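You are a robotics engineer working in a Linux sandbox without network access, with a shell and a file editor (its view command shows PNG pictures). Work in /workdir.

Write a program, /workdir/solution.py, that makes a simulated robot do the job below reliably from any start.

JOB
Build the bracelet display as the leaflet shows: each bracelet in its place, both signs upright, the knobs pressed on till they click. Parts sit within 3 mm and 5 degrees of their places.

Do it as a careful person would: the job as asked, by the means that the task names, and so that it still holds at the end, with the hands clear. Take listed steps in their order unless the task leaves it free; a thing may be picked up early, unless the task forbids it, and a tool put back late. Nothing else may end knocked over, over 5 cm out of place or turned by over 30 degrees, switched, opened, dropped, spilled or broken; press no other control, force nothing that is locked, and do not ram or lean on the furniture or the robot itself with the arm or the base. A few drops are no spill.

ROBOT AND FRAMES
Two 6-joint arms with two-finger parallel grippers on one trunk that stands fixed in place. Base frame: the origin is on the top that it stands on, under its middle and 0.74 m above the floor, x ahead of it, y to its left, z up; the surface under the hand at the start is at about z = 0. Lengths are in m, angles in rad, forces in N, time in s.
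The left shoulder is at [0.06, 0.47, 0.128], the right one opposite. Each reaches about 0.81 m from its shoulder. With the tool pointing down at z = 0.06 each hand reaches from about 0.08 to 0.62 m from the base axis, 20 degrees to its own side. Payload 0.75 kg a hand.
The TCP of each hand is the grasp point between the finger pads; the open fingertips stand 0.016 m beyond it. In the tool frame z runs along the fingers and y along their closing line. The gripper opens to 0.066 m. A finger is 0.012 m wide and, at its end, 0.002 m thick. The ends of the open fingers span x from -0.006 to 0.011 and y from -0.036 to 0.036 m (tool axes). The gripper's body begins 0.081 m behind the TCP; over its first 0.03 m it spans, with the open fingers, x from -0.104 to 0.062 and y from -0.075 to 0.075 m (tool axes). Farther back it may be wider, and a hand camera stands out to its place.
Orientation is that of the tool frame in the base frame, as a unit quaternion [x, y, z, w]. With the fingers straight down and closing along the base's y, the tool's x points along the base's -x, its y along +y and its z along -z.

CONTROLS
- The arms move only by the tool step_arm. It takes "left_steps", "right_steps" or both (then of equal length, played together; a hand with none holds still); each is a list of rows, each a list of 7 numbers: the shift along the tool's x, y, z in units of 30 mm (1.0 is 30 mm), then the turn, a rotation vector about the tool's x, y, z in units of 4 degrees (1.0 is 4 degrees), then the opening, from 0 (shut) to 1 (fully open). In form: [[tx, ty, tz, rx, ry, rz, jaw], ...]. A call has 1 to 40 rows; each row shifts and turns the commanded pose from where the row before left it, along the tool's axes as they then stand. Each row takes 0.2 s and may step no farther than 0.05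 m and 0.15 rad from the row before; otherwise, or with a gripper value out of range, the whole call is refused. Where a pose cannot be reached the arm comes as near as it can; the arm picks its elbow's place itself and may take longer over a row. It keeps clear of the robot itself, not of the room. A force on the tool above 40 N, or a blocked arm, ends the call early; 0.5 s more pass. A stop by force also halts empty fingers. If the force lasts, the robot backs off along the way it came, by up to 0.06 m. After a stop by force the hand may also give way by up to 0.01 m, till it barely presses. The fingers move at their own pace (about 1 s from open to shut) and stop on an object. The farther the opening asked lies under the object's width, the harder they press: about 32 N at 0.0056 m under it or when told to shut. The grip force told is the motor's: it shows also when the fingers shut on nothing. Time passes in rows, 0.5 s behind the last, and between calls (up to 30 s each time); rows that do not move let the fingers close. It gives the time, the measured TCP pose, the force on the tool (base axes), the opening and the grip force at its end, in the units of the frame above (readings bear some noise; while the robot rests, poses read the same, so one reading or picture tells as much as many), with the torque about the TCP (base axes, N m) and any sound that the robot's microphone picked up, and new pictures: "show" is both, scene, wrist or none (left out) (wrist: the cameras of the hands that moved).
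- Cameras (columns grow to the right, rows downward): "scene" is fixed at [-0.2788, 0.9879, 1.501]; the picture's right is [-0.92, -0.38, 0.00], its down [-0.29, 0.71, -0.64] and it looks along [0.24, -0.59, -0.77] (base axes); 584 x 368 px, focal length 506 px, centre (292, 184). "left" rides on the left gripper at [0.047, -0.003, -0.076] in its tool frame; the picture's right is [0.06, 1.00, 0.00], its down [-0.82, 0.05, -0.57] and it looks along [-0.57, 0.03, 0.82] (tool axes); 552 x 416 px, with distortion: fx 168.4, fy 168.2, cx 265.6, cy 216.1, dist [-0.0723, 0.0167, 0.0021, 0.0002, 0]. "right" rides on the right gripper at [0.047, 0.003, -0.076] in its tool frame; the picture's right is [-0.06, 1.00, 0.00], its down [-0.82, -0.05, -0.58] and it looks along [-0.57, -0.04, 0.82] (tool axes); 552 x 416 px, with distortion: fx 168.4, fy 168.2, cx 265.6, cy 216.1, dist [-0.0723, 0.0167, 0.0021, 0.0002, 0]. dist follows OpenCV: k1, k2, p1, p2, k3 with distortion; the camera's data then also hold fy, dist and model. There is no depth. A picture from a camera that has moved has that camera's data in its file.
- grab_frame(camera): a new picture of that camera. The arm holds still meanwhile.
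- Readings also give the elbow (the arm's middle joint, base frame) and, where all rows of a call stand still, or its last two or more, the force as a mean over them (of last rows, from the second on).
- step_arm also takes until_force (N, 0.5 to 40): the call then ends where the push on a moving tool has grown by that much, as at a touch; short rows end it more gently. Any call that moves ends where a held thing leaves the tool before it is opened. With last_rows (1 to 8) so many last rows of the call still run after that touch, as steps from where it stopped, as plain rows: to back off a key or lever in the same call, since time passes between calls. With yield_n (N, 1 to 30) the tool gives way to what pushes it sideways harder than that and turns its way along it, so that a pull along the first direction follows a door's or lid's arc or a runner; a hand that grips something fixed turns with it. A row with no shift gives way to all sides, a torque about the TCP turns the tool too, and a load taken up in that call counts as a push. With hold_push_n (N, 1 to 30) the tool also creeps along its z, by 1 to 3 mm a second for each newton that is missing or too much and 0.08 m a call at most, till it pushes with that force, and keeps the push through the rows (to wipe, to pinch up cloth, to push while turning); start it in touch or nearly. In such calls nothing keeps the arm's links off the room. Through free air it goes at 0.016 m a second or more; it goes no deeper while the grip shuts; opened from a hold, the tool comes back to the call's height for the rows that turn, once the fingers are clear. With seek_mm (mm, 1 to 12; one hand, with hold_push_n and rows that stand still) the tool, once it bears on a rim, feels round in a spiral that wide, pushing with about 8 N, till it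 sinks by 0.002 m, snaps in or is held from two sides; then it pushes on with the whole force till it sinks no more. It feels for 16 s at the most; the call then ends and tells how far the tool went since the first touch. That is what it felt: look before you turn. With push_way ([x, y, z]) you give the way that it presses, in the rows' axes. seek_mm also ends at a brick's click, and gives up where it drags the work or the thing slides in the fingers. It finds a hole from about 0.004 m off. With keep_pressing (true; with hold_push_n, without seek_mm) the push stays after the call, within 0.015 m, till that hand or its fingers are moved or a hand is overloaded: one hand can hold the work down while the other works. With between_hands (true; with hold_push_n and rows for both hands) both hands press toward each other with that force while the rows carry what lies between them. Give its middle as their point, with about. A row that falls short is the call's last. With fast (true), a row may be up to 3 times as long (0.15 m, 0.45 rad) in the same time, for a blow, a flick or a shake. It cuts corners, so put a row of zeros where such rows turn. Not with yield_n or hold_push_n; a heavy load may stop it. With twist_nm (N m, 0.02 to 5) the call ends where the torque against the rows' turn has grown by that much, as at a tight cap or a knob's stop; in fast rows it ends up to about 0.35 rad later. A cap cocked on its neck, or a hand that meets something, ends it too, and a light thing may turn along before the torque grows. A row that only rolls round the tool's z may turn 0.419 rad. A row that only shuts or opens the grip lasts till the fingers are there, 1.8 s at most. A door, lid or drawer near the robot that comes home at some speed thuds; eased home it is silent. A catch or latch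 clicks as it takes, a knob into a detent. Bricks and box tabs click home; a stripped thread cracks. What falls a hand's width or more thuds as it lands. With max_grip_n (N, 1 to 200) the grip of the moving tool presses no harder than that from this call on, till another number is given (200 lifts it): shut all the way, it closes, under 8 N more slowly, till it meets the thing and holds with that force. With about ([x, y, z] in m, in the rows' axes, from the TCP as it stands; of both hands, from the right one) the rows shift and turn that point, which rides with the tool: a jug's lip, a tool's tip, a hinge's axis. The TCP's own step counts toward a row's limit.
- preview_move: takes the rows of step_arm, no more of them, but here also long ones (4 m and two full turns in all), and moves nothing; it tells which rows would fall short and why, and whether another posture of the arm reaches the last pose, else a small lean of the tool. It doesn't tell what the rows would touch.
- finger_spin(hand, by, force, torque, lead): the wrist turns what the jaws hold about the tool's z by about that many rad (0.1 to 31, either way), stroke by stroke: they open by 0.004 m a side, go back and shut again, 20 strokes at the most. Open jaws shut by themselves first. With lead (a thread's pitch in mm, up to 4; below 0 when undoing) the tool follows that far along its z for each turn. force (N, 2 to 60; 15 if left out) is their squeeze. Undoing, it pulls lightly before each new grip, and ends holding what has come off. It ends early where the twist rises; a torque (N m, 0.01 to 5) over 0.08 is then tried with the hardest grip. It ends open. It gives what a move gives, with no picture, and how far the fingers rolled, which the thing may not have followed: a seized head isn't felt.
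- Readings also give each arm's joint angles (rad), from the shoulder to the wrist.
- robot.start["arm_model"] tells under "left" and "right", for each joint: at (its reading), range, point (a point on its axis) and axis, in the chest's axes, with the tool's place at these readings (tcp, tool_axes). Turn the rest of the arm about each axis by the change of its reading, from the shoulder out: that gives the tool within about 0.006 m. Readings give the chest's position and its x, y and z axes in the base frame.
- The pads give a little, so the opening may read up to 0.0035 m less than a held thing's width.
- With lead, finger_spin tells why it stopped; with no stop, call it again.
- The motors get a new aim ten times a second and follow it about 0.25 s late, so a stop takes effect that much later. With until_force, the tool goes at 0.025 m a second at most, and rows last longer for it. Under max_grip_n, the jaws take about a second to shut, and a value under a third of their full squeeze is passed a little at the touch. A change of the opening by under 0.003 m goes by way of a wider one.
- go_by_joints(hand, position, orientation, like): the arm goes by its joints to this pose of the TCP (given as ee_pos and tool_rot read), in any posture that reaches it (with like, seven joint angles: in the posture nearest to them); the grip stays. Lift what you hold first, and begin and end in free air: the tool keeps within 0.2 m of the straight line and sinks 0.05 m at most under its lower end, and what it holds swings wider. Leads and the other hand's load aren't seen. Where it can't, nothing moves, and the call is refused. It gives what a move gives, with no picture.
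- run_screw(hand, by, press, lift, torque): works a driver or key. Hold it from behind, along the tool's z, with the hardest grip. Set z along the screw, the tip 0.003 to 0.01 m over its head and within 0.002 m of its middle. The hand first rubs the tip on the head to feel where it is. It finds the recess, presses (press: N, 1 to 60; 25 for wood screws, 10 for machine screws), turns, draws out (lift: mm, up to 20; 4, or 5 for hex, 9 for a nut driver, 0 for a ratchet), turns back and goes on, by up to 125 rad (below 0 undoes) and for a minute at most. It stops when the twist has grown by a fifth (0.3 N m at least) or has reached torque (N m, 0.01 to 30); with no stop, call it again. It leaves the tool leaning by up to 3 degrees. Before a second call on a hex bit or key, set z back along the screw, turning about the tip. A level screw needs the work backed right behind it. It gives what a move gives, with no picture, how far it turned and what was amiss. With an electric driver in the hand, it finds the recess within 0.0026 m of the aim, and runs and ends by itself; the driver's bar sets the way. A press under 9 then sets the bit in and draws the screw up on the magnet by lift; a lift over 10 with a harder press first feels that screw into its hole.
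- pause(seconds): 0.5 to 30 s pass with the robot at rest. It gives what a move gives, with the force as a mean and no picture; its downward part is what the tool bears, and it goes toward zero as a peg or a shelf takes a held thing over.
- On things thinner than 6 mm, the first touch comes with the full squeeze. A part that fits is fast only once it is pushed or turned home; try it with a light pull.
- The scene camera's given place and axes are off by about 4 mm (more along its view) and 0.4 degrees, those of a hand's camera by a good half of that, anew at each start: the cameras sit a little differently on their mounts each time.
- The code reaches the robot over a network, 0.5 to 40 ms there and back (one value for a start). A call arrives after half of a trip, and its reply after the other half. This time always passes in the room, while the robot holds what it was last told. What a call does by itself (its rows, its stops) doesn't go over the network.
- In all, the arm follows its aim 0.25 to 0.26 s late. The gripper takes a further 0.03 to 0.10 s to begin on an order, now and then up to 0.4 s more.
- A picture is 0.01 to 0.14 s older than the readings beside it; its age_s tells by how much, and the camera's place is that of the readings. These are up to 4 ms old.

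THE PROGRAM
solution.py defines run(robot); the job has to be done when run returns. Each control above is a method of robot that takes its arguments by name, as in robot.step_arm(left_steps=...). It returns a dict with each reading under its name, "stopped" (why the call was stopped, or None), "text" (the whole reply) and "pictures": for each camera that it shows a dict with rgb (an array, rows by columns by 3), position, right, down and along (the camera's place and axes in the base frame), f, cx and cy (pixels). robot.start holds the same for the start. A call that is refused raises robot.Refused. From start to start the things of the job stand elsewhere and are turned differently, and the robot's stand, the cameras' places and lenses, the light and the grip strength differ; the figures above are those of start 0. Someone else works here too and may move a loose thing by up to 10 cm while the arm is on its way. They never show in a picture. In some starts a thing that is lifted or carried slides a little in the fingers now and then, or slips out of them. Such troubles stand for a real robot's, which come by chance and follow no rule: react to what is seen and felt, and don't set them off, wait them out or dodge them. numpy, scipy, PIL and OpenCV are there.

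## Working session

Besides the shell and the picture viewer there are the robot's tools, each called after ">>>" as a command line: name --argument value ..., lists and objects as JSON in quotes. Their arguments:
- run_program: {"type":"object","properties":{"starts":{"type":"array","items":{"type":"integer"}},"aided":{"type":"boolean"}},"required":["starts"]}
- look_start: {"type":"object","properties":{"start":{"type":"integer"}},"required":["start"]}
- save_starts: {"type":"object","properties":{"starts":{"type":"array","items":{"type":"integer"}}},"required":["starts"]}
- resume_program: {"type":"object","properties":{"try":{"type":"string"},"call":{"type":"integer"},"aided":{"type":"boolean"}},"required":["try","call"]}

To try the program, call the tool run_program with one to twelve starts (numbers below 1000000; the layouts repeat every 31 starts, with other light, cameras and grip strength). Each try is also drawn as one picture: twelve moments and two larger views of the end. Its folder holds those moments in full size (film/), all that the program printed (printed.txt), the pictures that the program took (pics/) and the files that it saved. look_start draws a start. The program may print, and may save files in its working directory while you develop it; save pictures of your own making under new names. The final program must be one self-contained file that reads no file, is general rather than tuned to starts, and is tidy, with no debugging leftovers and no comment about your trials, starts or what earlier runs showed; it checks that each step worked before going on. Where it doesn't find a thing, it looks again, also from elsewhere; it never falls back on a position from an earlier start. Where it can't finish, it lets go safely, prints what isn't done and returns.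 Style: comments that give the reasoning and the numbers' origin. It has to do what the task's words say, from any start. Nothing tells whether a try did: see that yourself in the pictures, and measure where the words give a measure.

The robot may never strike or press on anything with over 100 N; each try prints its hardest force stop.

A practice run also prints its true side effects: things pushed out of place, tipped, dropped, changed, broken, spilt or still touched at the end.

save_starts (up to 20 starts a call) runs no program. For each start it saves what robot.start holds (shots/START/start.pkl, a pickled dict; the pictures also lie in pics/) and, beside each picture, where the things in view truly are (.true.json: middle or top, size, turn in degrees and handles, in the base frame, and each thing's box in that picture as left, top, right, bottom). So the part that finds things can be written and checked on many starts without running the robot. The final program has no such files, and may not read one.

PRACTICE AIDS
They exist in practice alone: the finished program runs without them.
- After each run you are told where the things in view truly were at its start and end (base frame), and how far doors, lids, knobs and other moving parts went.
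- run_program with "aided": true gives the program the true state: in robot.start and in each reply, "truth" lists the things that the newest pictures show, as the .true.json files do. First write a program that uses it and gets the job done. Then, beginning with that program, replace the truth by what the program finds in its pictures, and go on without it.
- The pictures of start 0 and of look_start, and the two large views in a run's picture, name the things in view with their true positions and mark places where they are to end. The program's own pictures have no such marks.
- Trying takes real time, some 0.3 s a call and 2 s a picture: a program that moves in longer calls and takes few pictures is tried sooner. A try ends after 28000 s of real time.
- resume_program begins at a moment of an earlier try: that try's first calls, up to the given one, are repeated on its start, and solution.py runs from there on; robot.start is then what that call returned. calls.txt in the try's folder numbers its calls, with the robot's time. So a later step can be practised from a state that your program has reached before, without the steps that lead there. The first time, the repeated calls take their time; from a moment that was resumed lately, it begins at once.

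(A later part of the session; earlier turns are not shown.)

```bash
cd /workdir; cat src/25_parts.py
```

```text
# ------------------------------------------------------------------ the parts (mm; measured in pictures)

WALNUT = Paint([(-1.7, -0.55), (0.07, 0.45), (-0.08, 0.4)])
BEECH = Paint([(-0.9, -0.1), (0.12, 0.35), (0.25, 0.6)])
BRASS = Paint([(-1.3, -0.2), (0.12, 0.3), (0.65, 1.5)], fringe=1.0)      # at its rim it mirrors what is behind it
BLACK = Paint([(-3, -1.0), (-0.15, 0.1), (-0.3, 0.1)])
CREAM = Paint([(-0.8, 0.4), (0.0, 0.15), (0.02, 0.25)])
TABLE = Paint([(-0.5, 0.5), (-0.06, 0.06), (-0.12, 0.1)])
CORDS = {"purple": Paint([(-1.8, -0.5), (0.12, 0.4), (-0.8, -0.33)]), "teal": Paint([(-1.8, -0.6), (-1.1, -0.35), (-0.7, -0.2)]),
         "pink": Paint([(-1.3, -0.2), (0.45, 0.9), (-0.12, 0.06)]), "yellow": Paint([(-1.5, -0.4), (0.05, 0.2), (0.6, 1.5)]),
         "grey": Paint([(-1.2, -0.6), (-0.09, 0), (-0.2, -0.03)], rough=True),
         "white": Paint([(-0.4, 0.1), (-0.06, 0.02), (-0.1, 0.02)], rough=True)}


def rectangle(length, width, band=0, middle=0):
    """A stencil's area: a rectangle, or a band round it."""
    def area(x, y):
        beyond = np.maximum(np.abs(x - middle) - length / 2, np.abs(y) - width / 2)
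        return (beyond > 0) & (beyond < band) if band else beyond < 0
    return area


def annuli(*bounds):
    return lambda x, y: np.any([(np.hypot(x, y) >= inner) & (np.hypot(x, y) < outer) for inner, outer in bounds], axis=0)


class Solid:
    """A block or a round post to keep clear of, as it stands in its thing's axes."""

    def __init__(self, low, high, length=0, width=0, radius=0, x=0, y=0, lean=0):
        self.pose = turn(1, lean) @ shift(x * MM, y * MM, (low + high) / 2 * MM)
        self.half, self.radius = np.array([length, width, high - low]) / 2 * MM, radius * MM
        ends = (low - high) / 2, (high - low) / 2
        self.hull = apply(self.pose, lathe([(radius, z) for z in ends], 12) if radius else
                          box((-length / 2, length / 2), (-width / 2, width / 2), ends))

    def distance(self, pose, points):
        beyond = np.abs(apply(inverse(pose @ self.pose), points)) - self.half
        x, y, z = beyond[..., 0], beyond[..., 1], beyond[..., 2]
        side = np.hypot(np.maximum(x, 0), np.maximum(y, 0)) + np.minimum(np.maximum(x, y), 0) - self.radius
        return np.hypot(np.maximum(side, 0), np.maximum(z, 0)) + np.minimum(np.maximum(side, z), 0)

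    def balls(self):
        """Balls (x, y, z, radius) that fill it, well enough."""
        half = self.half + [self.radius, self.radius, 0]
        radius = max(half.min(), 6 * MM)
        axes = [np.linspace(-reach, reach, int(np.ceil(1.3 * reach / radius)) + 1) for reach in np.maximum(half - radius, 0)]
        centres = apply(self.pose, np.array(list(itertools.product(*axes))))
        return np.c_[centres, np.full(len(centres), radius)]


# Spreads for Fit: a thing that is where it should be; one that lies flat somewhere near; one that may lie anyhow.
SNUG = [1.5 * MM, 1.5 * MM, 0.5 * MM, 0.003, 0.003, 0.02]
LEVEL = [10 * MM, 10 * MM, 0.7 * MM, 0.004, 0.004, 0.15]
LOOSE = [10 * MM] * 3 + [0.15] * 3


def plainest(fits):
    """Of fits with more and more freedom, a freer one counts only if it explains clearly more of the outline."""
    for rank, fit in enumerate(fits):
        fit.support -= 0.07 * rank
    return max(fits, key=lambda fit: fit.support)


class Thing:
    """Something on the table. Its origin is the middle of its underside; its pose is None while it is not known."""

    yaws = [0.0]
    spreads = [LEVEL]
    enough = 0.5       # the least support with which it counts as seen

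    def __init__(self, name):
        self.name, self.pose, self.mounted = name, None, False
        self.last_seen = None      # where to begin looking for it

    def hull(self):
        return [solid.hull for solid in self.solids]

    def patterns(self):
        """What to search for: stencils, and the yaws at which they are tried."""
        return [(self.stencils, self.yaws)]

    def guesses(self, pose):
        """The ways it may lie where the stencils have found it."""
        return [pose]

    def measure(self, views, pose, others, reach, spreads=None):
        """The pose within the reach (m) that fits the pictures best, and its support."""
        distance = min(np.linalg.norm(view.pose[:3, 3] - pose[:3, 3]) for view in views)
        reach = min(16, reach * views[0].focal[0] / distance)
        fit = plainest([Fit(self, pose, views, spread, reach, others=others) for spread in spreads or self.spreads])
        return fit.pose, fit.support * min(1, fit.shown / 15)

    def recognise(self, views, place, others):
        """Of the ways in which it may lie at this place, the one that fits the pictures best: its pose and support."""
        return max((self.measure(views, guess, others, 12 * MM) for guess in self.guesses(place)), key=lambda fit: fit[1])

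    def lose(self):
        if self.pose is not None:
            self.pose, self.last_seen = None, self.pose[:3, 3] * [1, 1, 0]


class Base(Thing):
    """x points to its back; the price slot is at its front."""

    PEGS = [shift(14 * MM, side * 62 * MM, 22 * MM) for side in (1, -1)]      # left and right, as seen from the front
    paint = WALNUT
    faces = [([rounded_box((-60, 60), (-115, 115), (1, 21.2), 3.2)], WALNUT)] + [
        ([apply(peg, lathe([(6, -1), (6, 20), (3.9, 22)], 16))], BEECH) for peg in PEGS]
    stencils, yaws = [(15, rectangle(112, 222), rectangle(130, 240, 20))], np.arange(0, 180, 6) * DEG
    solids = [Solid(0, 22, 120, 230), Solid(0, 31, 14, 59, x=-44.5)] + [Solid(0, 44, radius=6, x=14, y=y) for y in (62, -62)]

    def guesses(self, pose):
        return [pose, pose @ turn(2, np.pi)]


class Leaflet(Thing):
    """The tent card, which leans back. Its origin lies under its dark print of the display from above."""

    LEAN = 26 * DEG
    paint = WALNUT
    faces = [([apply(turn(1, LEAN), box((0, 0.1), (-65.5, 65.5), (13, 81)))], WALNUT)]
    stencils = [(z, rectangle(6, 125, middle=0.49 * z), lambda x, y, z=z: (np.abs(x - 0.49 * z) < 4) & (np.abs(np.abs(y) - 80) < 10))
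                for z in (18, 30, 67)] + [(z, lambda x, y: x > np.inf, rectangle(6, 125, middle=0.49 * z)) for z in (3, 82)]
    yaws = np.arange(-30, 31, 6) * DEG
    solids = [Solid(0, 297, 60, 420, x=30, y=103, lean=LEAN), Solid(0, 150, 100, 420, x=143, y=103)]


class Holder(Thing):
    """The stand in which the two signs come, 30 mm to either side of its middle."""

    SLOTS = {"header sign": shift(0, 30 * MM, 10 * MM), "price sign": shift(0, -30 * MM, 10 * MM)}
    paint = Paint([(-1.3, -0.4), (0.08, 0.3), (0.05, 0.4)])
    faces = [([box((-42, 42), (-45, 45), (0, 7))], paint), ([box((-35, 35), (28.5, 31.5), (10, 60))], BLACK)]
    stencils, yaws = [(7, rectangle(78, 84), rectangle(92, 98, 15))], np.arange(0, 180, 10) * DEG
    solids = [Solid(0, 19, 84, 90)]

    def guesses(self, pose):
        return [pose @ turn(2, k * np.pi / 2) for k in range(4)]


YAWS = np.arange(24) * 15 * DEG


class Grip:
    """A way to hold a part (mm and degrees), at each of the YAWS and leans: the height of the fingertips, the width between
    them, and how far they open.

    within: how far the hand's yaw may be from the given one, or its opposite. lean: the best, and the scale.
    aside: off the part's middle, along the closing line. beyond: past its middle, the way the fingers point.
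    back: the open fingers go down and up this far behind.
    """

    def __init__(self, height, width, opening, yaw=0, within=90, lean=(0, 35), leans=range(-36, 49, 12), aside=0, beyond=0, back=0):
        self.height, self.width, self.opening, self.back = height * MM, width * MM, opening * MM, back * MM
        self.leans = np.array(leans)
        tips = flat(0, 0, YAWS[:, None], self.height) @ shift(np.sign(leans) * beyond * MM, aside * MM)
        self.grasps, self.approaches = (tips @ shift(-behind) @ turn(1, np.pi - self.leans * DEG) @ shift(*-TIP)
                                        for behind in (0, self.back))
        askew = np.abs(wrap(2 * (YAWS[:, None] - yaw * DEG))) / 2 / DEG
        self.dislike = np.where(askew < within + 1, ((self.leans - lean[0]) / lean[1]) ** 2, np.inf)


# On the table the hand can lean from -39 degrees (its housing) to 51 (its camera): just a quarter turn. These are its leans to
# the axis of a fallen part: two for standing it up, two for laying it down if it is on its head, the rest for carrying it as it is.
TIPPING = [-39, 51, -129, 141, -65, 65, -90, 90, -165, 165]


class Part(Thing):
    """A thing that is to be mounted. place: its pose in the base's axes. depth: how far it goes down into or over what takes it."""

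    turns = range(24)      # by which steps of 15 degrees it may be turned in its place
    share = 0.7            # of the task's allowance, which it may use up at first
    home = 6.5 * MM        # at this height over its seat it is past the last edge at which it may catch
    rails = 0              # under this height over its seat it can only move along its x
    astray = 4 * MM        # how far beside its way in it may come to rest
    swivel = 0.08          # rad: how far it may seem to have turned between the pads
    slots = None           # if it can't stand on the table: where on the base it may be set down on its way
    falls = []             # if it can be stood up again: its poses over the origin when it is on its side, and on its head

    def __init__(self, name, place, depth):
        super().__init__(name)
        self.place, self.depth = place, depth * MM
        self.taken_from, self.times_fitted = None, 0
        self.failed = []      # the grasps with which something went wrong

    def bounds(self):
        points = apply(self.pose, np.vstack(self.hull()))
        return points.min(0), points.max(0)

    def on_base(self):
        return self.bounds()[0][2] > 15 * MM

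    def fallen(self):
        return tilt(self.pose) > 60 * DEG

    def rise(self, grip):
        """How far the hand rises from the grasp: till the fingertips are 25 mm over the part, and till it is off its seat."""
        over = self.bounds()[1][2] + 25 * MM - apply(self.pose, grip.height * UP)[2]
        return max(over, self.on_base() * (self.depth + 20 * MM))

    def in_place(self, base):
        """Whether it is within the task's 3 mm and 5 degrees. After its first two fittings, the room that is left for
        the measure's error is given up bit by bit."""
        share = np.interp(self.times_fitted, [2, 5], [self.share, 1])
        off, ways = inverse(base @ self.place) @ self.pose, len(self.turns)
        askew = wrap(heading(off) * ways) / ways if ways < len(YAWS) else 0
        return np.linalg.norm(off[:3, 3]) < share * 3 * MM and np.hypot(tilt(off), askew) < share * 5 * DEG

    def measure_held(self, view, held, others, lifted):
        """Its pose in the tool's axes. One picture hardly tells its distance; but before it is lifted its height is known, and
        afterwards it can only slide down or up between the pads, and swivel."""
        x, _, z = view.tool[2, :3]
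        plumb = view.tool @ shift(*TIP) @ turn(1, np.arctan2(x, z))
        spread = [0.4 * MM, 0.3 * MM, 3 * MM, 0.01, self.swivel, 0.01] if lifted else [1.5 * MM, 0.5 * MM, 0.5 * MM, 0.01, 0.02, 0.02]
        fit = Fit(self, view.tool @ held, [view], spread, 14 if lifted else 8, plumb)
        return inverse(view.tool) @ fit.pose if fit.support > 0.4 else held


class Roll(Part):
    grips = [Grip(50, 36, 58, lean=(24, 24))]      # leaning, the camera sees past it to the peg
    paint = BEECH
    faces = [([lathe([(18, 0), (18, 69), (12.3, 76)]), lathe([(4.9, 76), (4.9, 86.3)], 16),
               lathe([(3.4, 86), (3.4, 95), (1.5, 97)], 16)], BEECH)]
    stencils = [(z, annuli((0, 15)), annuli((24, 36))) for z in (10, 35, 60)]
    solids = [Solid(0, 75, radius=18), Solid(0, 97, radius=5)]
    falls, tipping = [shift(-38 * MM, 0, 18 * MM) @ turn(1, np.pi / 2)], Grip(40, 36, 60, leans=TIPPING, beyond=4)
    # In slices as high as a bracelet, since only those above a bracelet can hide it.
    HULL = [lathe([(18, z), (18, z + 18)]) for z in (0, 18, 36)] + [lathe([(18, 54), (18, 69), (12.3, 76)])] + faces[0][0][1:]

    def __init__(self, peg):
        super().__init__("display roll", peg, 22)

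    def hull(self):
        return self.HULL

    def patterns(self):
        on_side = [(18, rectangle(66, 30), rectangle(115, 50, 12))], YAWS[:12]
        return super().patterns() + [on_side] * (self.taken_from is not None)

    def guesses(self, pose):
        return [pose] + [pose @ turn(2, yaw) @ self.falls[0] for yaw in (0, np.pi) if self.taken_from is not None]


class Bracelet(Part):
    """x points to its knot."""

    # From outside, where the open fingers barely pass, and not on the knot; or, to get it out of a corner, by its cord.
    # There the inner finger's back would come down on the cord if it leant by more than 24 degrees.
    grips = [Grip(4, 62, 66, within=45, back=22),
             *(Grip(6, 8, 26, within=60, leans=range(-24, 25, 12), aside=aside) for aside in (27, -27))]
    grips[0].dislike[::2] += 2      # to the pads it has twelve corners, one at the knot; held by two of them it may turn
    turns = [0]
    stencils = [(9, annuli((24, 30)), annuli((0, 14), (40, 48)))]
    solids = [Solid(0, 18, radius=32), Solid(3, 15, radius=6, x=33)]
    HULL = hoop([(22, 0), (22, 18), (33, 18), (33, 0)], 12) + [solids[1].hull]

    def __init__(self, colour, peg, layer, knot):
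        low = 18 * layer
        super().__init__(colour + " bracelet", peg @ flat(0, 0, (180 + knot) * DEG, low * MM), 97 - low)
        self.paint, self.braid = CORDS[colour], None
        self.share = (0.45, 0.55, 0.7)[layer]      # the lower ones may yet be dragged by a millimetre when the next is set right
        self.faces = [(RING, self.paint)]

    def hull(self):
        return self.HULL

    def measure(self, views, pose, others, reach, spreads=None):
        found, clearness = fit_ring(views, pose, self.paint, others, reach)
        # On the display its knot is half hidden among others: a small turn is the measure's error, a large one a mistake.
        if pose[2, 3] > 15 * MM and not 7 * DEG < abs(heading(inverse(pose) @ found)) < 25 * DEG:
            found[:3, :3] = pose[:3, :3]
        circle = apply(found, lathe([(27, 9), (27, 15)], 60))
        shade = 0 if spreads is None else 1      # in a search it has to be told from the others; later the hand's shadow is on it
        matches = np.concatenate([view.read(self.paint.map(view, shade), pixels[view.shows(pixels, view.covered(others), circle[:, 2])])
                                  for view in views for pixels in [view.project(circle)]] + [[0]])
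        # Only its better lit half tells its colour. Shadows on the bare table are up to 0.55 clear, bracelets 0.85 or more.
        return found, np.mean(matches[matches >= np.median(matches)]) * np.clip((clearness - 0.5) / 0.35, 0, 1)

    def measure_held(self, view, held, others, lifted):
        """From so near its outline is too ragged to go by; its pattern tells how it has slid."""
        if lifted:
            slid, likeness = self.braid.follow(view, others)
            held = slid if likeness > 0.4 else held
        self.braid = Braid(view, held, others)
        return held


class Bar(Part):
    """x runs along it. It is held by the rails on its top, so that the fingers stay clear of whatever it lies on."""

    PLACE, SLOT = (flat(14 * MM, 0, np.pi / 2, z * MM) for z in (100, 110))
    grips, turns = [Grip(12, 13, 30, within=0, lean=(0, 17))], [0, 12]
    paint = WALNUT
    faces = [([box((-82.5, 82.5), y, (0, 7.7)) for y in ((-14.1, -6), (6, 14.1))] + [box((-39, 39), (-6.7, 6.7), (7, 18.7))]
              + [box(x, (-7, 7), (0, 7.7)) for x in ((-82.5, -68), (-56, 56), (68, 82.5))]
              + [piece + [x * MM, 0, 0] for x in (-62, 62) for piece in hoop([(5.5, 0), (5.5, 7.7), (9, 7.7), (9, 0)], 10)], WALNUT)]
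    stencils, yaws = [(12, rectangle(156, 22), rectangle(175, 40, 12))], np.arange(0, 180, 4) * DEG
    solids = [Solid(0, 8, 165, 28.4), Solid(0, 19, 78, 13.4)]
    spreads = [LOOSE]
    astray = 2.2 * MM      # it catches on the pins' steps, and there it has only so much play

    def __init__(self):
        super().__init__("top bar", self.PLACE, 19)

    def guesses(self, pose):
        """It may lie flat, or lean on its rest along its length or across."""
        return [pose @ shift(z=7 * MM) @ turn(0, roll * DEG) @ turn(1, pitch * DEG)
                for roll, pitch in ((0, 0), (0, 10), (0, -10), (30, 0), (-30, 0))]


class Underside(Thing):
    """The flat side of a knob, with its hole. It may be anything from dark to glaring."""

    paint = Paint([(-2, 0.6), (0, 0.3), (0.3, 1.6)])
    faces = [([lathe([(11, 0), (11, 0.1)])], paint), ([lathe([(3.6, 0), (3.6, 0.1)], 16)], Paint([(-3, -1), (0, 0.4), (0.2, 1.6)]))]


class Knob(Part):
    grips = [Grip(4, 22, 40, lean=(-24, 24))]      # at this lean the camera is straight above it
    paint, home = BRASS, 4 * MM
    faces = [([lathe([(11, 0), (11, 14), (9, 18), (6.3, 21)])], BRASS)]
    stencils = [(10, annuli((0, 9)), annuli((17, 26)))]
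    solids = [Solid(0, 21, radius=11)]
    falls = [shift(-10 * MM, 0, 11 * MM) @ turn(1, np.pi / 2), shift(z=21 * MM) @ turn(1, np.pi)]
    tipping = Grip(7, 22, 44, leans=TIPPING, beyond=3)

    def __init__(self, peg):
        super().__init__("brass knob", peg @ shift(z=88 * MM), 9)

    def hull(self):
        return self.faces[0][0]

    def guesses(self, pose):
        fallen = [turn(2, yaw) @ self.falls[0] for yaw in YAWS[::2]] + self.falls[1:]
        return [pose] + [pose @ way for way in fallen if self.taken_from is not None]

    def measure(self, views, pose, others, reach, spreads=None):
        """On its head, its dome mirrors the table and fades from sight. But then its hole shows, darker than the face by 0.85
        or more; a dome's middle is never darker by 0.3. It may lean by 22 degrees, on a facet of its dome."""
        if tilt(pose) < 120 * DEG:
            return super().measure(views, pose, others, reach, spreads)
        pose, _ = Underside(self.name).measure(views, pose, others, reach, [LEVEL, LOOSE] if len(views) > 1 else spreads)
        circles = apply(pose, lathe([(7, 0), (1.8, 0)], 12)).reshape(2, 12, 3)
        face, hole = np.mean([view.colour(sample(view.rgb, view.project(circles)))[..., 0] for view in views], (0, 2))
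        return pose, min(face - hole, 1)

    def in_place(self, base):
        """Only its click tells that it is on."""
        return self.mounted

    def measure_held(self, view, held, others, lifted):
        """Its rim fades into what is behind it, but the middle of its yellow is sure. A later slide doesn't show from above."""
        around, pose = grid([-16 * MM] * 2, [16.1 * MM] * 2, 0.5 * MM), view.tool @ held
        for _ in range(0 if lifted or self.fallen() else 3):
            yellow = view.colour(sample(view.rgb, view.project(apply(pose, 10 * MM * UP) + around)))[..., 2]
            pose = shift(*np.average(around, (0, 1), np.clip(yellow - 0.35, 1e-6, 0.3))) @ pose
        return inverse(view.tool) @ pose


class Sign(Part):
    """It stands upright, with x along its width. Both of its sides are printed. It is held by its edges, if the fingers
    open that far, or by its faces."""

    turns = [0, 12]
    rails, home = 7.5 * MM, 3.5 * MM      # a slot's rails are 9 mm high, the stops at its ends 6 mm
    swivel = 0.01                         # seen edge-on, a false edge would pass for a turn
    spreads = [[3 * MM, 3 * MM, 0.7 * MM, 0.005, 0.005, 0.05], LOOSE]

    def __init__(self, name, place, length, height, paint, slots):
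        super().__init__(name, place, 9)
        self.paint, self.slots, self.slots_in_turn = paint, slots, itertools.cycle([place, *slots, None])
        self.grips = [Grip(height - 20, length, length + 12, 90, 0)] * (length < 53) + [Grip(height - 18, 3, 18, within=0)]
        self.grips[0].dislike[:, self.grips[0].leans == -24] += 2      # from straight above a slide wouldn't show
        self.faces = [([box((-length / 2, length / 2), (-1.5, 1.5), (0, height))], paint)]
        self.solids, self.size = [Solid(0, height, length, 3)], np.array([length, height]) * MM

    def slant(self, view, pose):
        """The angle by which its printed lines are turned in its face: along that, light and dark are least mixed."""
        angles = np.arange(-9, 9.1, 0.5) * DEG
        face = grid(7 * MM - self.size / 2, self.size / 2 - 7 * MM, 0.5 * MM)[..., [0, 2, 1]]
        pixels = view.project(np.array([apply(pose @ shift(z=self.size[1] / 2 + 3 * MM) @ turn(1, angle), face) for angle in angles]))
        if not view.shows(pixels).all() or abs(unit(apply(inverse(pose), view.pose[:3, 3]))[1]) < 0.35:
            return 0.0
        lines = np.array([sample(view.rgb, rows).mean((1, 2)) for rows in pixels])
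        return angles[(np.diff(lines) ** 2).sum(1).argmax()]

    def measure(self, views, pose, others, reach, spreads=None):
        """With one corner on a stop of its slot it slants by 5 degrees or more, which its outline may not show against a
        dark ground."""
        slant = self.slant(views[0], pose)
        if abs(slant) > 2.2 * DEG:
            turned = pose @ turn(1, slant)
            pose = shift(z=(abs(turned[2, 0]) - abs(pose[2, 0])) * self.size[0] / 2) @ turned
        return super().measure(views, pose, others, reach, spreads)


def parts_in_order():
    """The leaflet's steps 2 to 8. Its knots point to the front, turned by so many degrees to the right."""
    left, right = Base.PEGS
    return [Roll(left), Roll(right),
            Bracelet("purple", left, 0, 25), Bracelet("teal", right, 0, -25),
            Bracelet("pink", left, 1, 0), Bracelet("yellow", right, 1, 0),
            Bracelet("white", left, 2, -25), Bracelet("grey", right, 2, 25),
            Bar(), Knob(left), Knob(right),
            Sign("price sign", flat(-44.5 * MM, 0, np.pi / 2, 22 * MM), 50, 40, CREAM, [Bar.SLOT]),
            Sign("header sign", Bar.SLOT, 70, 50, BLACK, [])]
```

```bash
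cd /workdir; cat src/10_core.py src/20_pictures.py
```

```text
"""Builds the bracelet display: two rolls, six bracelets, the top bar, two knobs and two signs, in the leaflet's order.

The hands' readings are degrees out, and the parts have only a millimetre or two of play. So:
1. Each arm is calibrated with its own camera, on the display's base. The same pictures show where the parts are.
2. For each part, arm and grasp are chosen by reach and room. If no arm can do it in one carry, it is set down on the way.
3. Before the grasp the part is measured from close by. In the fingers it is measured again, at last together with the base.
4. After it is let go it is measured against the base, and set right if need be; a knob has to be heard to click.
After any trouble (a part was moved, has slipped or doesn't go in) the step begins again from how things lie then.

Lengths are in metres and angles in radians, except in tables of sizes and where MM or DEG stands beside them.
"""
import contextlib
import itertools

import cv2
import numpy as np
from scipy.optimize import least_squares
from scipy.spatial import cKDTree
from scipy.spatial.transform import Rotation

cv2.setNumThreads(1)
MM = 0.001
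DEG = np.pi / 180
UP = np.array([0.0, 0.0, 1.0])


# ------------------------------------------------------------------ poses (4 x 4 matrices)

def unit(v):
    return v / np.maximum(np.linalg.norm(v, axis=-1, keepdims=True), 1e-12)


def wrap(angle):
    return (angle + np.pi) % (2 * np.pi) - np.pi


def turn(axis, angle):
    """Pose(s) turned about x, y or z (axis 0, 1, 2)."""
    angle = np.asarray(angle, float)
    pose = np.zeros(angle.shape + (4, 4))
    i, j = (axis + 1) % 3, (axis + 2) % 3
    pose[..., axis, axis] = pose[..., 3, 3] = 1
    pose[..., i, i] = pose[..., j, j] = np.cos(angle)
    pose[..., j, i] = np.sin(angle)
    pose[..., i, j] = -np.sin(angle)
    return pose


def shift(x=0.0, y=0.0, z=0.0):
    pose = np.tile(np.eye(4), np.broadcast(x, y, z).shape + (1, 1))
    pose[..., 0, 3], pose[..., 1, 3], pose[..., 2, 3] = x, y, z
    return pose


def inverse(pose):
    return np.linalg.inv(pose)


def apply(pose, points):
    """Points moved by a pose; of several poses, each moves all the points."""
    place = pose[..., :3, 3]
    return points @ np.swapaxes(pose[..., :3, :3], -1, -2) + (place[..., None, :] if np.ndim(points) > 1 and pose.ndim > 2 else place)


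def nudged(pose, step):
    """The pose shifted by step[:3] and turned about its own origin by step[3:], in outer axes."""
    out = shift(*np.moveaxis(pose[..., :3, 3] + step[..., :3], -1, 0))
    out[..., :3, :3] = Rotation.from_rotvec(step[..., 3:]).as_matrix() @ pose[..., :3, :3]
    return out


def difference(a, b):
    """The step with which nudged(b, step) is a."""
    turned = Rotation.from_matrix(a[..., :3, :3] @ np.swapaxes(b[..., :3, :3], -1, -2))
    return np.concatenate([a[..., :3, 3] - b[..., :3, 3], turned.as_rotvec()], -1)


def heading(pose):
    return np.arctan2(pose[..., 1, 0], pose[..., 0, 0])


def tilt(pose):
    return np.arccos(np.clip(pose[..., 2, 2], -1, 1))


def flat(x, y, yaw=0.0, z=0.0):
    return shift(x, y, z) @ turn(2, yaw)


def hand_pose(position, yaw=0.0, lean=0.0, roll=0.0):
    """Fingers down; with a lean they point ahead, towards the yaw, with the camera behind them."""
    return shift(*position) @ turn(2, yaw) @ turn(1, np.pi - lean) @ turn(0, roll)


# ------------------------------------------------------------------ shapes (lists of convex pieces)

def box(x, y, z):
    return np.array([(a, b, c) for a in x for b in y for c in z]) * MM


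def lathe(profile, sides=32):
    """A convex body of revolution from (radius, height) pairs in mm."""
    a = np.arange(sides) * 2 * np.pi / sides
    return np.vstack([np.c_[r * np.cos(a), r * np.sin(a), np.full(sides, z)] for r, z in profile]) * MM


def hoop(profile, count=20):
    """A ring with this convex section, cut into convex segments."""
    rim = lathe(profile, count).reshape(len(profile), count, 3)
    return [np.vstack([rim[:, k - 1], rim[:, k]]) for k in range(count)]


def rounded_box(x, y, z, radius):
    ball = unit(np.array([(a, b, c) for a in (0, 1, 2) for b in (0, 1, 2) for c in (0, 1, 2)][1:], float))
    signs = box((-1, 1), (-1, 1), (-1, 1)) / MM
    return np.vstack([corner + (ball - 1) * sign * radius * MM for corner, sign in zip(box(x, y, z), signs)])


# One finger in tool axes (mm), y counted outwards from its tip; triangulated from hand-camera pictures.
FINGER = [np.array(p) * MM for p in (
    [(-1, 0, 16), (8.5, 0, 16), (9.3, 3, 14), (-1, 3, 14), (20, 6, -38), (20, 26, -38), (-26, 7, -50), (-26, 27, -50)],
    [(x, y, z) for y in (7, 28) for x, z in ((20, -38), (28, -48), (25, -59), (20, -81), (-19, -81), (-22, -59), (-26, -50))])]
# Straight edges of a finger's outline: two ends (mm), and the way to the background.
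FINGER_EDGES = [((-1.9, 0.15, 12.5), (-23.6, 6.3, -46.0), (-1, 0, 0)), ((7.5, 0, 16.2), (0, -0.2, 15.6), (0, 0, 1)),
                ((9.3, 2.9, 13.4), (16.05, 17.6, -20.3), (1, 0, 0)), ((-18.4, 7.75, -60.4), (-18.45, 7.75, -66.4), (-1, 0, 0)),
                ((16.95, 7.5, -55.2), (5.95, 7.5, -55.2), (0, 0, 1))]
# Balls (x, y, z, radius) round a finger; and round the rail, the housing on the far side, the camera and the wrist,
# which are the task's figures, split up as the pictures show them.
FINGER_BALLS = np.array([(3.7, 1.5, 12, 4), (3, 4, 3, 6.5), (-4, 7, -9, 7.5), (7, 8, -8, 7.5), (-7, 10, -22, 10), (9, 12, -21, 10),
                         (-11, 14, -38, 13), (11, 16, -35, 13), (-14, 17, -54, 16), (17, 17, -51, 16), (0, 17, -70, 21)]) * MM
PALM_BALLS = np.array([(x, y, -98, 20) for x in (-12, 12) for y in (-58, -29, 0, 29, 58)] + [(48, 0, -88, 19), (45, 0, -115, 22)]
                      + [(x, 0, z, 32) for x in (-95, -62) for z in (-110, -130)] + [(0, 0, z, 42) for z in (-130, -165, -200)]) * MM
TIP = np.array([3.7, 0, 16]) * MM      # middle of the fingertips
FULL_OPENING = 66 * MM


def fingers(opening):
    return [(piece + [0, opening / 2, 0]) * [1, side, 1] for side in (-1, 1) for piece in FINGER]


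def moved(pose, balls):
    centres = apply(pose, balls[:, :3])
    return np.concatenate([centres, np.broadcast_to(balls[:, 3:], centres.shape[:-1] + (1,))], -1)


# ------------------------------------------------------------------ pictures

WORK_AREA = np.array([[-0.08, -0.60], [0.68, 0.40]])      # the part of the table that the hands can reach


def grid(low, high, cell):
    """Points (rows: y, columns: x) that cover a rectangle of the table."""
    x, y = np.meshgrid(np.arange(low[0], high[0], cell), np.arange(low[1], high[1], cell))
    return np.stack([x, y, 0 * x], -1)


def sample(image, pixels, way=cv2.INTER_LINEAR):
    pixels = pixels.astype(np.float32)
    return cv2.remap(image, pixels[..., 0], pixels[..., 1], way, borderMode=cv2.BORDER_REPLICATE)


class Paint:
    """Ranges of brightness, redness and yellowness (see View.colour); several ranges are alternatives."""

    SOFTNESS = np.float32([0.2, 0.05, 0.06])

    def __init__(self, *ranges, rough=False, fringe=0.2):
        """fringe: by so many pixels its edges may all seem to lie inside or outside of the true ones."""
        self.ranges, self.rough, self.fringe = np.float32(ranges), rough, fringe

    def match(self, colour, shade=0):
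        best = 0
        for low, high in self.ranges.transpose(0, 2, 1):
            beyond = (colour - np.clip(colour, low - np.float32([shade, 0, 0]), high)) / self.SOFTNESS
            best = np.maximum(best, np.exp(-0.5 * (beyond ** 2).sum(-1)))
        return best

    def map(self, view, shade=0):
        """How well each pixel matches, if it may be darker by so much. Braided cord is rough: its brightness varies by 4 %
        or more, the table's by 1 %."""
        colour = view.colour(view.rgb)
        if not self.rough:
            return self.match(colour, shade)
        smooth = cv2.GaussianBlur(colour, (0, 0), 1.5)
        roughness = cv2.GaussianBlur(np.abs(colour - smooth)[..., 0], (0, 0), 1.2)
        return self.match(smooth, shade) * np.clip(roughness / 0.02 - 0.75, 0, 1)


class View:
    """A hand camera's picture, with its lens and its camera's pose (x right, y down, z along the view)."""

    TONES = np.float32([[1 / 3, 1, 0.5], [1 / 3, -1, 0.5], [1 / 3, 0, -1]])      # brightness, redness and yellowness from RGB

    def __init__(self, picture, arm):
        self.rgb = np.asarray(picture["rgb"])
        self.focal = np.array([picture["f"], picture["fy"]])
        self.centre = np.array([picture["cx"], picture["cy"]])
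        self.dist = np.array(picture["dist"], float)
        self.arm, self.joints, self.opening = arm, arm.joints.copy(), arm.opening
        self.update()
        # Most of the work area is bare table: its colour, out of the shadows, tells exposure and colour cast.
        pixels = self.project(grid(*WORK_AREA, 0.015).reshape(-1, 3))
        seen = self.read(self.rgb, pixels[self.shows(pixels)]).astype(np.float32)
        seen = seen[np.argsort(seen.sum(1))][len(seen) // 2:len(seen) * 9 // 10]
        self.white = np.median(seen, axis=0) if len(seen) else np.float32([200, 200, 200])

    def update(self):
        """Take the camera's pose from the arm's calibration, and mask the fingers."""
        self.tool = self.arm.tool(self.joints)
        self.pose = self.tool @ self.arm.mount
        self.hidden = 255 * cv2.dilate(self.mask(fingers(self.opening), self.tool), np.ones((5, 5), np.uint8))
        self.hidden[-30:] = 255      # the palm may show along the lower border
        self.covers = {}
        return self

    def colour(self, rgb):
        """Brightness, redness and yellowness: logarithms of the ratios to the table, whose colour is thus (0, 0, 0)."""
        logs = np.log(np.maximum(rgb, 0) / self.white + np.float32(0.05)) - np.float32(0.05)
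        return logs @ self.TONES

    def project(self, points):
        p = (points - self.pose[:3, 3]) @ self.pose[:3, :3]
        # Points far outside the picture, or behind the camera, are held at three focal lengths.
        z = np.maximum(p[..., 2], np.hypot(p[..., 0], p[..., 1]) / 3 + 1e-9)
        x, y = p[..., 0] / z, p[..., 1] / z
        r2 = x * x + y * y
        k1, k2, p1, p2, k3 = self.dist
        a = 1 + r2 * (k1 + r2 * (k2 + r2 * k3))
        return np.stack([x * a + 2 * p1 * x * y + p2 * (r2 + 2 * x * x),
                         y * a + 2 * p2 * x * y + p1 * (r2 + 2 * y * y)], -1) * self.focal + self.centre

    def read(self, image, pixels):
        height, width = self.rgb.shape[:2]
        at = np.clip(np.rint(pixels).astype(int), 0, [width - 1, height - 1])
        return image[at[..., 1], at[..., 0]]

    def shows(self, pixels, hidden=None, heights=0.0):
        """Whether what lies at these pixels, at these heights, is in sight (see covered)."""
        height, width = self.rgb.shape[:2]
        inside = ((pixels >= 3) & (pixels <= [width - 4, height - 4])).all(-1)
        return inside & (self.read(self.hidden if hidden is None else hidden, pixels) <= np.clip(heights / MM + 1.5, 0, 254))

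    def rims(self, pieces, pose, spacing):
        """For each piece, points round its silhouette, so many pixels apart, and the rim's direction there."""
        eye = apply(inverse(pose), self.pose[:3, 3])
        for piece in pieces:
            rays = unit(piece - eye)
            x, y, z = ahead = unit(rays.sum(0))
            across = np.array([[-z, 0, x], [x * y, -x * x - z * z, y * z]])
            plane = np.float32(rays @ across.T / np.maximum(rays @ ahead, 1e-3)[:, None])
            corners = cv2.convexHull(plane, returnPoints=False)[:, 0]
            if cv2.contourArea(plane[corners], oriented=True) < 0:
                corners = corners[::-1]
            corners = np.append(corners, corners[0])
            arc = np.cumsum(np.append(0, np.linalg.norm(np.diff(rays[corners], axis=0), axis=1) + 1e-9))
            count = max(8, int(arc[-1] * self.focal[0] / spacing))
            at = (np.arange(count) + 0.5) * arc[-1] / count
            edge = np.searchsorted(arc, at) - 1
            along = np.diff(piece[corners], axis=0)[edge]
            points = piece[corners[edge]] + along * ((at - arc[edge]) / np.diff(arc)[edge])[:, None]
            yield apply(pose, points), unit(along) @ pose[:3, :3].T

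    def polygons(self, rims):
        """The rims in the picture, in eighths of a pixel; of those behind the camera, nothing."""
        points = np.vstack(rims)
        ends = np.cumsum([len(rim) for rim in rims])[:-1]
        ahead = (points - self.pose[:3, 3]) @ self.pose[:3, 2] > 0
        pixels = np.rint(self.project(points) * 8).astype(np.int32)
        return [polygon for polygon, shown in zip(np.split(pixels, ends), np.split(ahead, ends)) if shown.any()]

    def filled(self, polygons, values=itertools.repeat(1)):
        mask = np.zeros(self.rgb.shape[:2], np.uint8)
        for polygon, value in zip(polygons, values):
            cv2.fillPoly(mask, [polygon], value, shift=3)
        return mask

    def mask(self, pieces, pose):
        return self.filled(self.polygons([points for points, _ in self.rims(pieces, pose, 1.5)]))

    def covered(self, others):
        """For each pixel, below what height (mm) the fingers or these things may hide what is there: the camera looks down."""
        for thing in others:
            if self.covers.get(thing, [None])[0] is not thing.pose:
                tops = [int(min(apply(thing.pose, piece)[:, 2].max() / MM, 255)) for piece in thing.hull()]
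                rims = [points for points, _ in self.rims(thing.hull(), thing.pose, 2)]
                self.covers[thing] = thing.pose, [(polygon, top) for rim, top in zip(rims, tops) for polygon in self.polygons([rim])]
        covers = sorted((cover for thing in others for cover in self.covers[thing][1]), key=lambda cover: cover[1])
        heights = self.filled([polygon for polygon, _ in covers], [top for _, top in covers])
        return np.maximum(self.hidden, cv2.dilate(heights, np.ones((5, 5), np.uint8)))

    def normals(self, points, along):
        pixels = self.project(points)
        return pixels, unit(self.project(points + 1e-4 * along) - pixels)[:, ::-1] * [1, -1]

    def outline(self, pieces, pose, hidden):
        """Points 3 pixels apart on the outline of all pieces together: in space, in the picture, and the outward normals."""
        rims, along = zip(*self.rims(pieces, pose, 1))
        points = np.vstack(rims)[::3]
        pixels, normals = self.normals(points, np.vstack(along)[::3])
        keep = self.shows(pixels, hidden, points[:, 2])
        if len(pieces) > 1:
            keep &= self.read(self.filled(self.polygons(rims)), pixels + 1.8 * normals) == 0
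        return points[keep], pixels[keep], normals[keep]

    def edges(self, pixels, normals, reach, paint):
        """Along each normal, the best edge within the reach (pixels) with the paint on its inner side; and how good it is, 0 to 1.

        Next to a thing its shadow may be as dark as it is. But a shadow has no hue and fades slowly; so hue counts threefold, and
        of the change over 2 pixels (the blur's width), only what it has beyond the change before and behind.
        """
        steps = np.arange(-reach - 3, reach + 3.1, 0.5)
        values = sample(self.rgb.astype(np.float32), pixels[:, None] + steps[:, None] * normals[:, None], cv2.INTER_CUBIC)
        tones = values / self.white @ (self.TONES * np.float32([1, 3, 3]))
        change = tones[:, 4:] - tones[:, :-4]
        slope = np.linalg.norm(change[:, 3:-3], axis=2)
        peak = (slope[:, 1:-1] >= slope[:, 2:]) & (slope[:, 1:-1] > slope[:, :-2])
        contrast = np.linalg.norm(change[:, 4:-4] - (change[:, :-8] + change[:, 8:]) / 2, axis=2) / (tones[:, 6:-6, 0] + 0.2)
        match = paint.match(self.colour(values))
        merit = peak * contrast / (contrast + 0.1) * (0.15 + 0.85 * match[:, 2:-10]) * (1 - 0.6 * match[:, 10:-2])
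        steps = steps[6:-6]
        best = np.argmax(merit * (1 - 0.4 * np.abs(steps) / reach), axis=1)
        rows = np.arange(len(pixels))
        before, at, after = (slope[rows, best + k] for k in range(3))
        offset = steps[best] + np.clip(0.25 * (before - after) / np.minimum(before - 2 * at + after, -1e-6), -0.5, 0.5)
        return pixels + offset[:, None] * normals, merit[rows, best]


class Fit:
    """Moves a thing until its outline lies on the edges in the pictures.

    spread: how far it may shift along and turn about the axes of frame (standard deviations). reach: how far off it may be at
    first, in pixels. others: things that may hide it. riders: those of them that stand on it, and whose outlines count too.
    """

    def __init__(self, thing, pose, views, spread, reach, frame=None, others=(), riders=()):
        self.first, self.frame = pose, shift(*pose[:3, 3]) if frame is None else frame
        self.faces = [(view, view.covered([other for other in others if other is not owner]),
                       [apply(place, piece) for piece in pieces], paint)
                      for owner, place in [(thing, np.eye(4))] + [(rider, rider.place) for rider in riders]
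                      for pieces, paint in owner.faces for view in views]
        self.step, self.prior = np.zeros(7), np.diag(np.array([*spread, thing.paint.fringe]) ** -2)
        self.pose, self.information, self.shown, self.support = pose, self.prior, 0, 0.0
        while reach > 3:
            self.improve(int(reach))
            reach *= 0.6
        self.improve(3)
        self.improve(2)

    def at(self, step):
        return self.frame @ nudged(np.eye(4), step) @ inverse(self.frame) @ self.first

    def improve(self, reach):
        rows = []
        around = [self.at(self.step[:6] + 1e-5 * e) @ inverse(self.pose) for e in np.eye(6)]
        for view, hidden, pieces, paint in self.faces:
            points, pixels, normals = view.outline(pieces, self.pose, hidden)
            if len(points):
                found, merit = view.edges(pixels + self.step[6] * normals, normals, reach, paint)
                slopes = ((view.project(apply(np.array(around), points)) - pixels) * normals).sum(-1).T / 1e-5
                rows.append(np.c_[slopes, np.ones(len(points)), ((found - pixels) * normals).sum(1) - self.step[6],
                                  merit * view.shows(found, hidden, points[:, 2])])
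        if not rows:
            return
        rows = np.vstack(rows)
        slopes, gaps, trust = rows[:, :7], rows[:, 7], np.clip(rows[:, 8] / 0.4, 0, 1) ** 2
        change = np.zeros(7)
        for scale in np.geomspace(reach / 2, max(0.4, reach / 6), 8):      # far points count less and less
            weights = trust / (1 + ((gaps - slopes @ change) / scale) ** 2) / (1.2 * scale) ** 2
            self.information = slopes.T @ (weights[:, None] * slopes) + self.prior
            change = np.linalg.solve(self.information, slopes.T @ (weights * gaps) - self.prior @ self.step)
        self.step = self.step + change
        self.pose = self.at(self.step[:6])
        self.shown = len(rows)
        self.support = np.mean((np.abs(gaps - slopes @ change) < 1) * np.sqrt(trust))      # the share of the outline that is borne out

    def doubt(self):
        """The covariance of the pose."""
        return np.linalg.inv(self.information)[:6, :6]


def search(views, paint, stencils, yaws, low, high, others=(), count=3, level=0):
    """The best places on the table, or at this level over it, for a pattern of paint, as (score, pose) pairs.

    stencils: (height, inside, outside); the last two tell of x and y (mm) whether the paint should be there, or should not.
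    """
    margin, cell = (0.15, 5 * MM) if len(yaws) > 1 else (0.051, 3 * MM)      # the small things are the round ones
    points = grid(np.subtract(low, margin), np.add(high, margin), cell) + level * UP
    matches = [paint.map(view) for view in views]
    hidden = [view.covered(others) for view in views]
    layers = []
    for height, _, _ in stencils:
        total, weight = np.zeros((2, *points.shape[:2]), np.float32)
        for view, match, covered in zip(views, matches, hidden):
            pixels = view.project(points + height * MM * UP)
            nearness = view.shows(pixels, covered, level + height * MM) * np.linalg.norm(points - view.pose[:3, 3], axis=-1) ** -6
            total += sample(match, pixels) * nearness
            weight += nearness
        layers.append((total / (weight + 1e-6), np.float32(weight > 0)))
    half = int(margin / cell)
    around = grid([-half, -half], [half + 1, half + 1], 1) * cell / MM
    scores = np.zeros((len(yaws), *points.shape[:2]), np.float32)
    for score, yaw in zip(scores, yaws):
        x, y, _ = np.moveaxis(apply(turn(2, -yaw), around), -1, 0)
        for (_, inside, outside), (layer, seen) in zip(stencils, layers):
            for sign, kernel in ((1, np.float32(inside(x, y))), (-1, np.float32(outside(x, y)))):
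                if kernel.any():      # what is out of sight counts for nothing, but two thirds in sight are enough
                    shown = np.maximum(cv2.filter2D(seen, -1, kernel), 0.65 * kernel.sum())
                    score += sign * cv2.filter2D(layer, -1, kernel) / shown / len(stencils)
    best = np.where(((points[..., :2] >= low) & (points[..., :2] <= high)).all(-1), scores.max(0), -1)
    places = []
    for _ in range(count):
        at = np.unravel_index(best.argmax(), best.shape)
        places.append((float(best[at]), flat(*points[at][:2], yaws[scores[:, at[0], at[1]].argmax()], level)))
        best[np.linalg.norm(points - points[at], axis=-1) < 0.02] = -1
    return places
```

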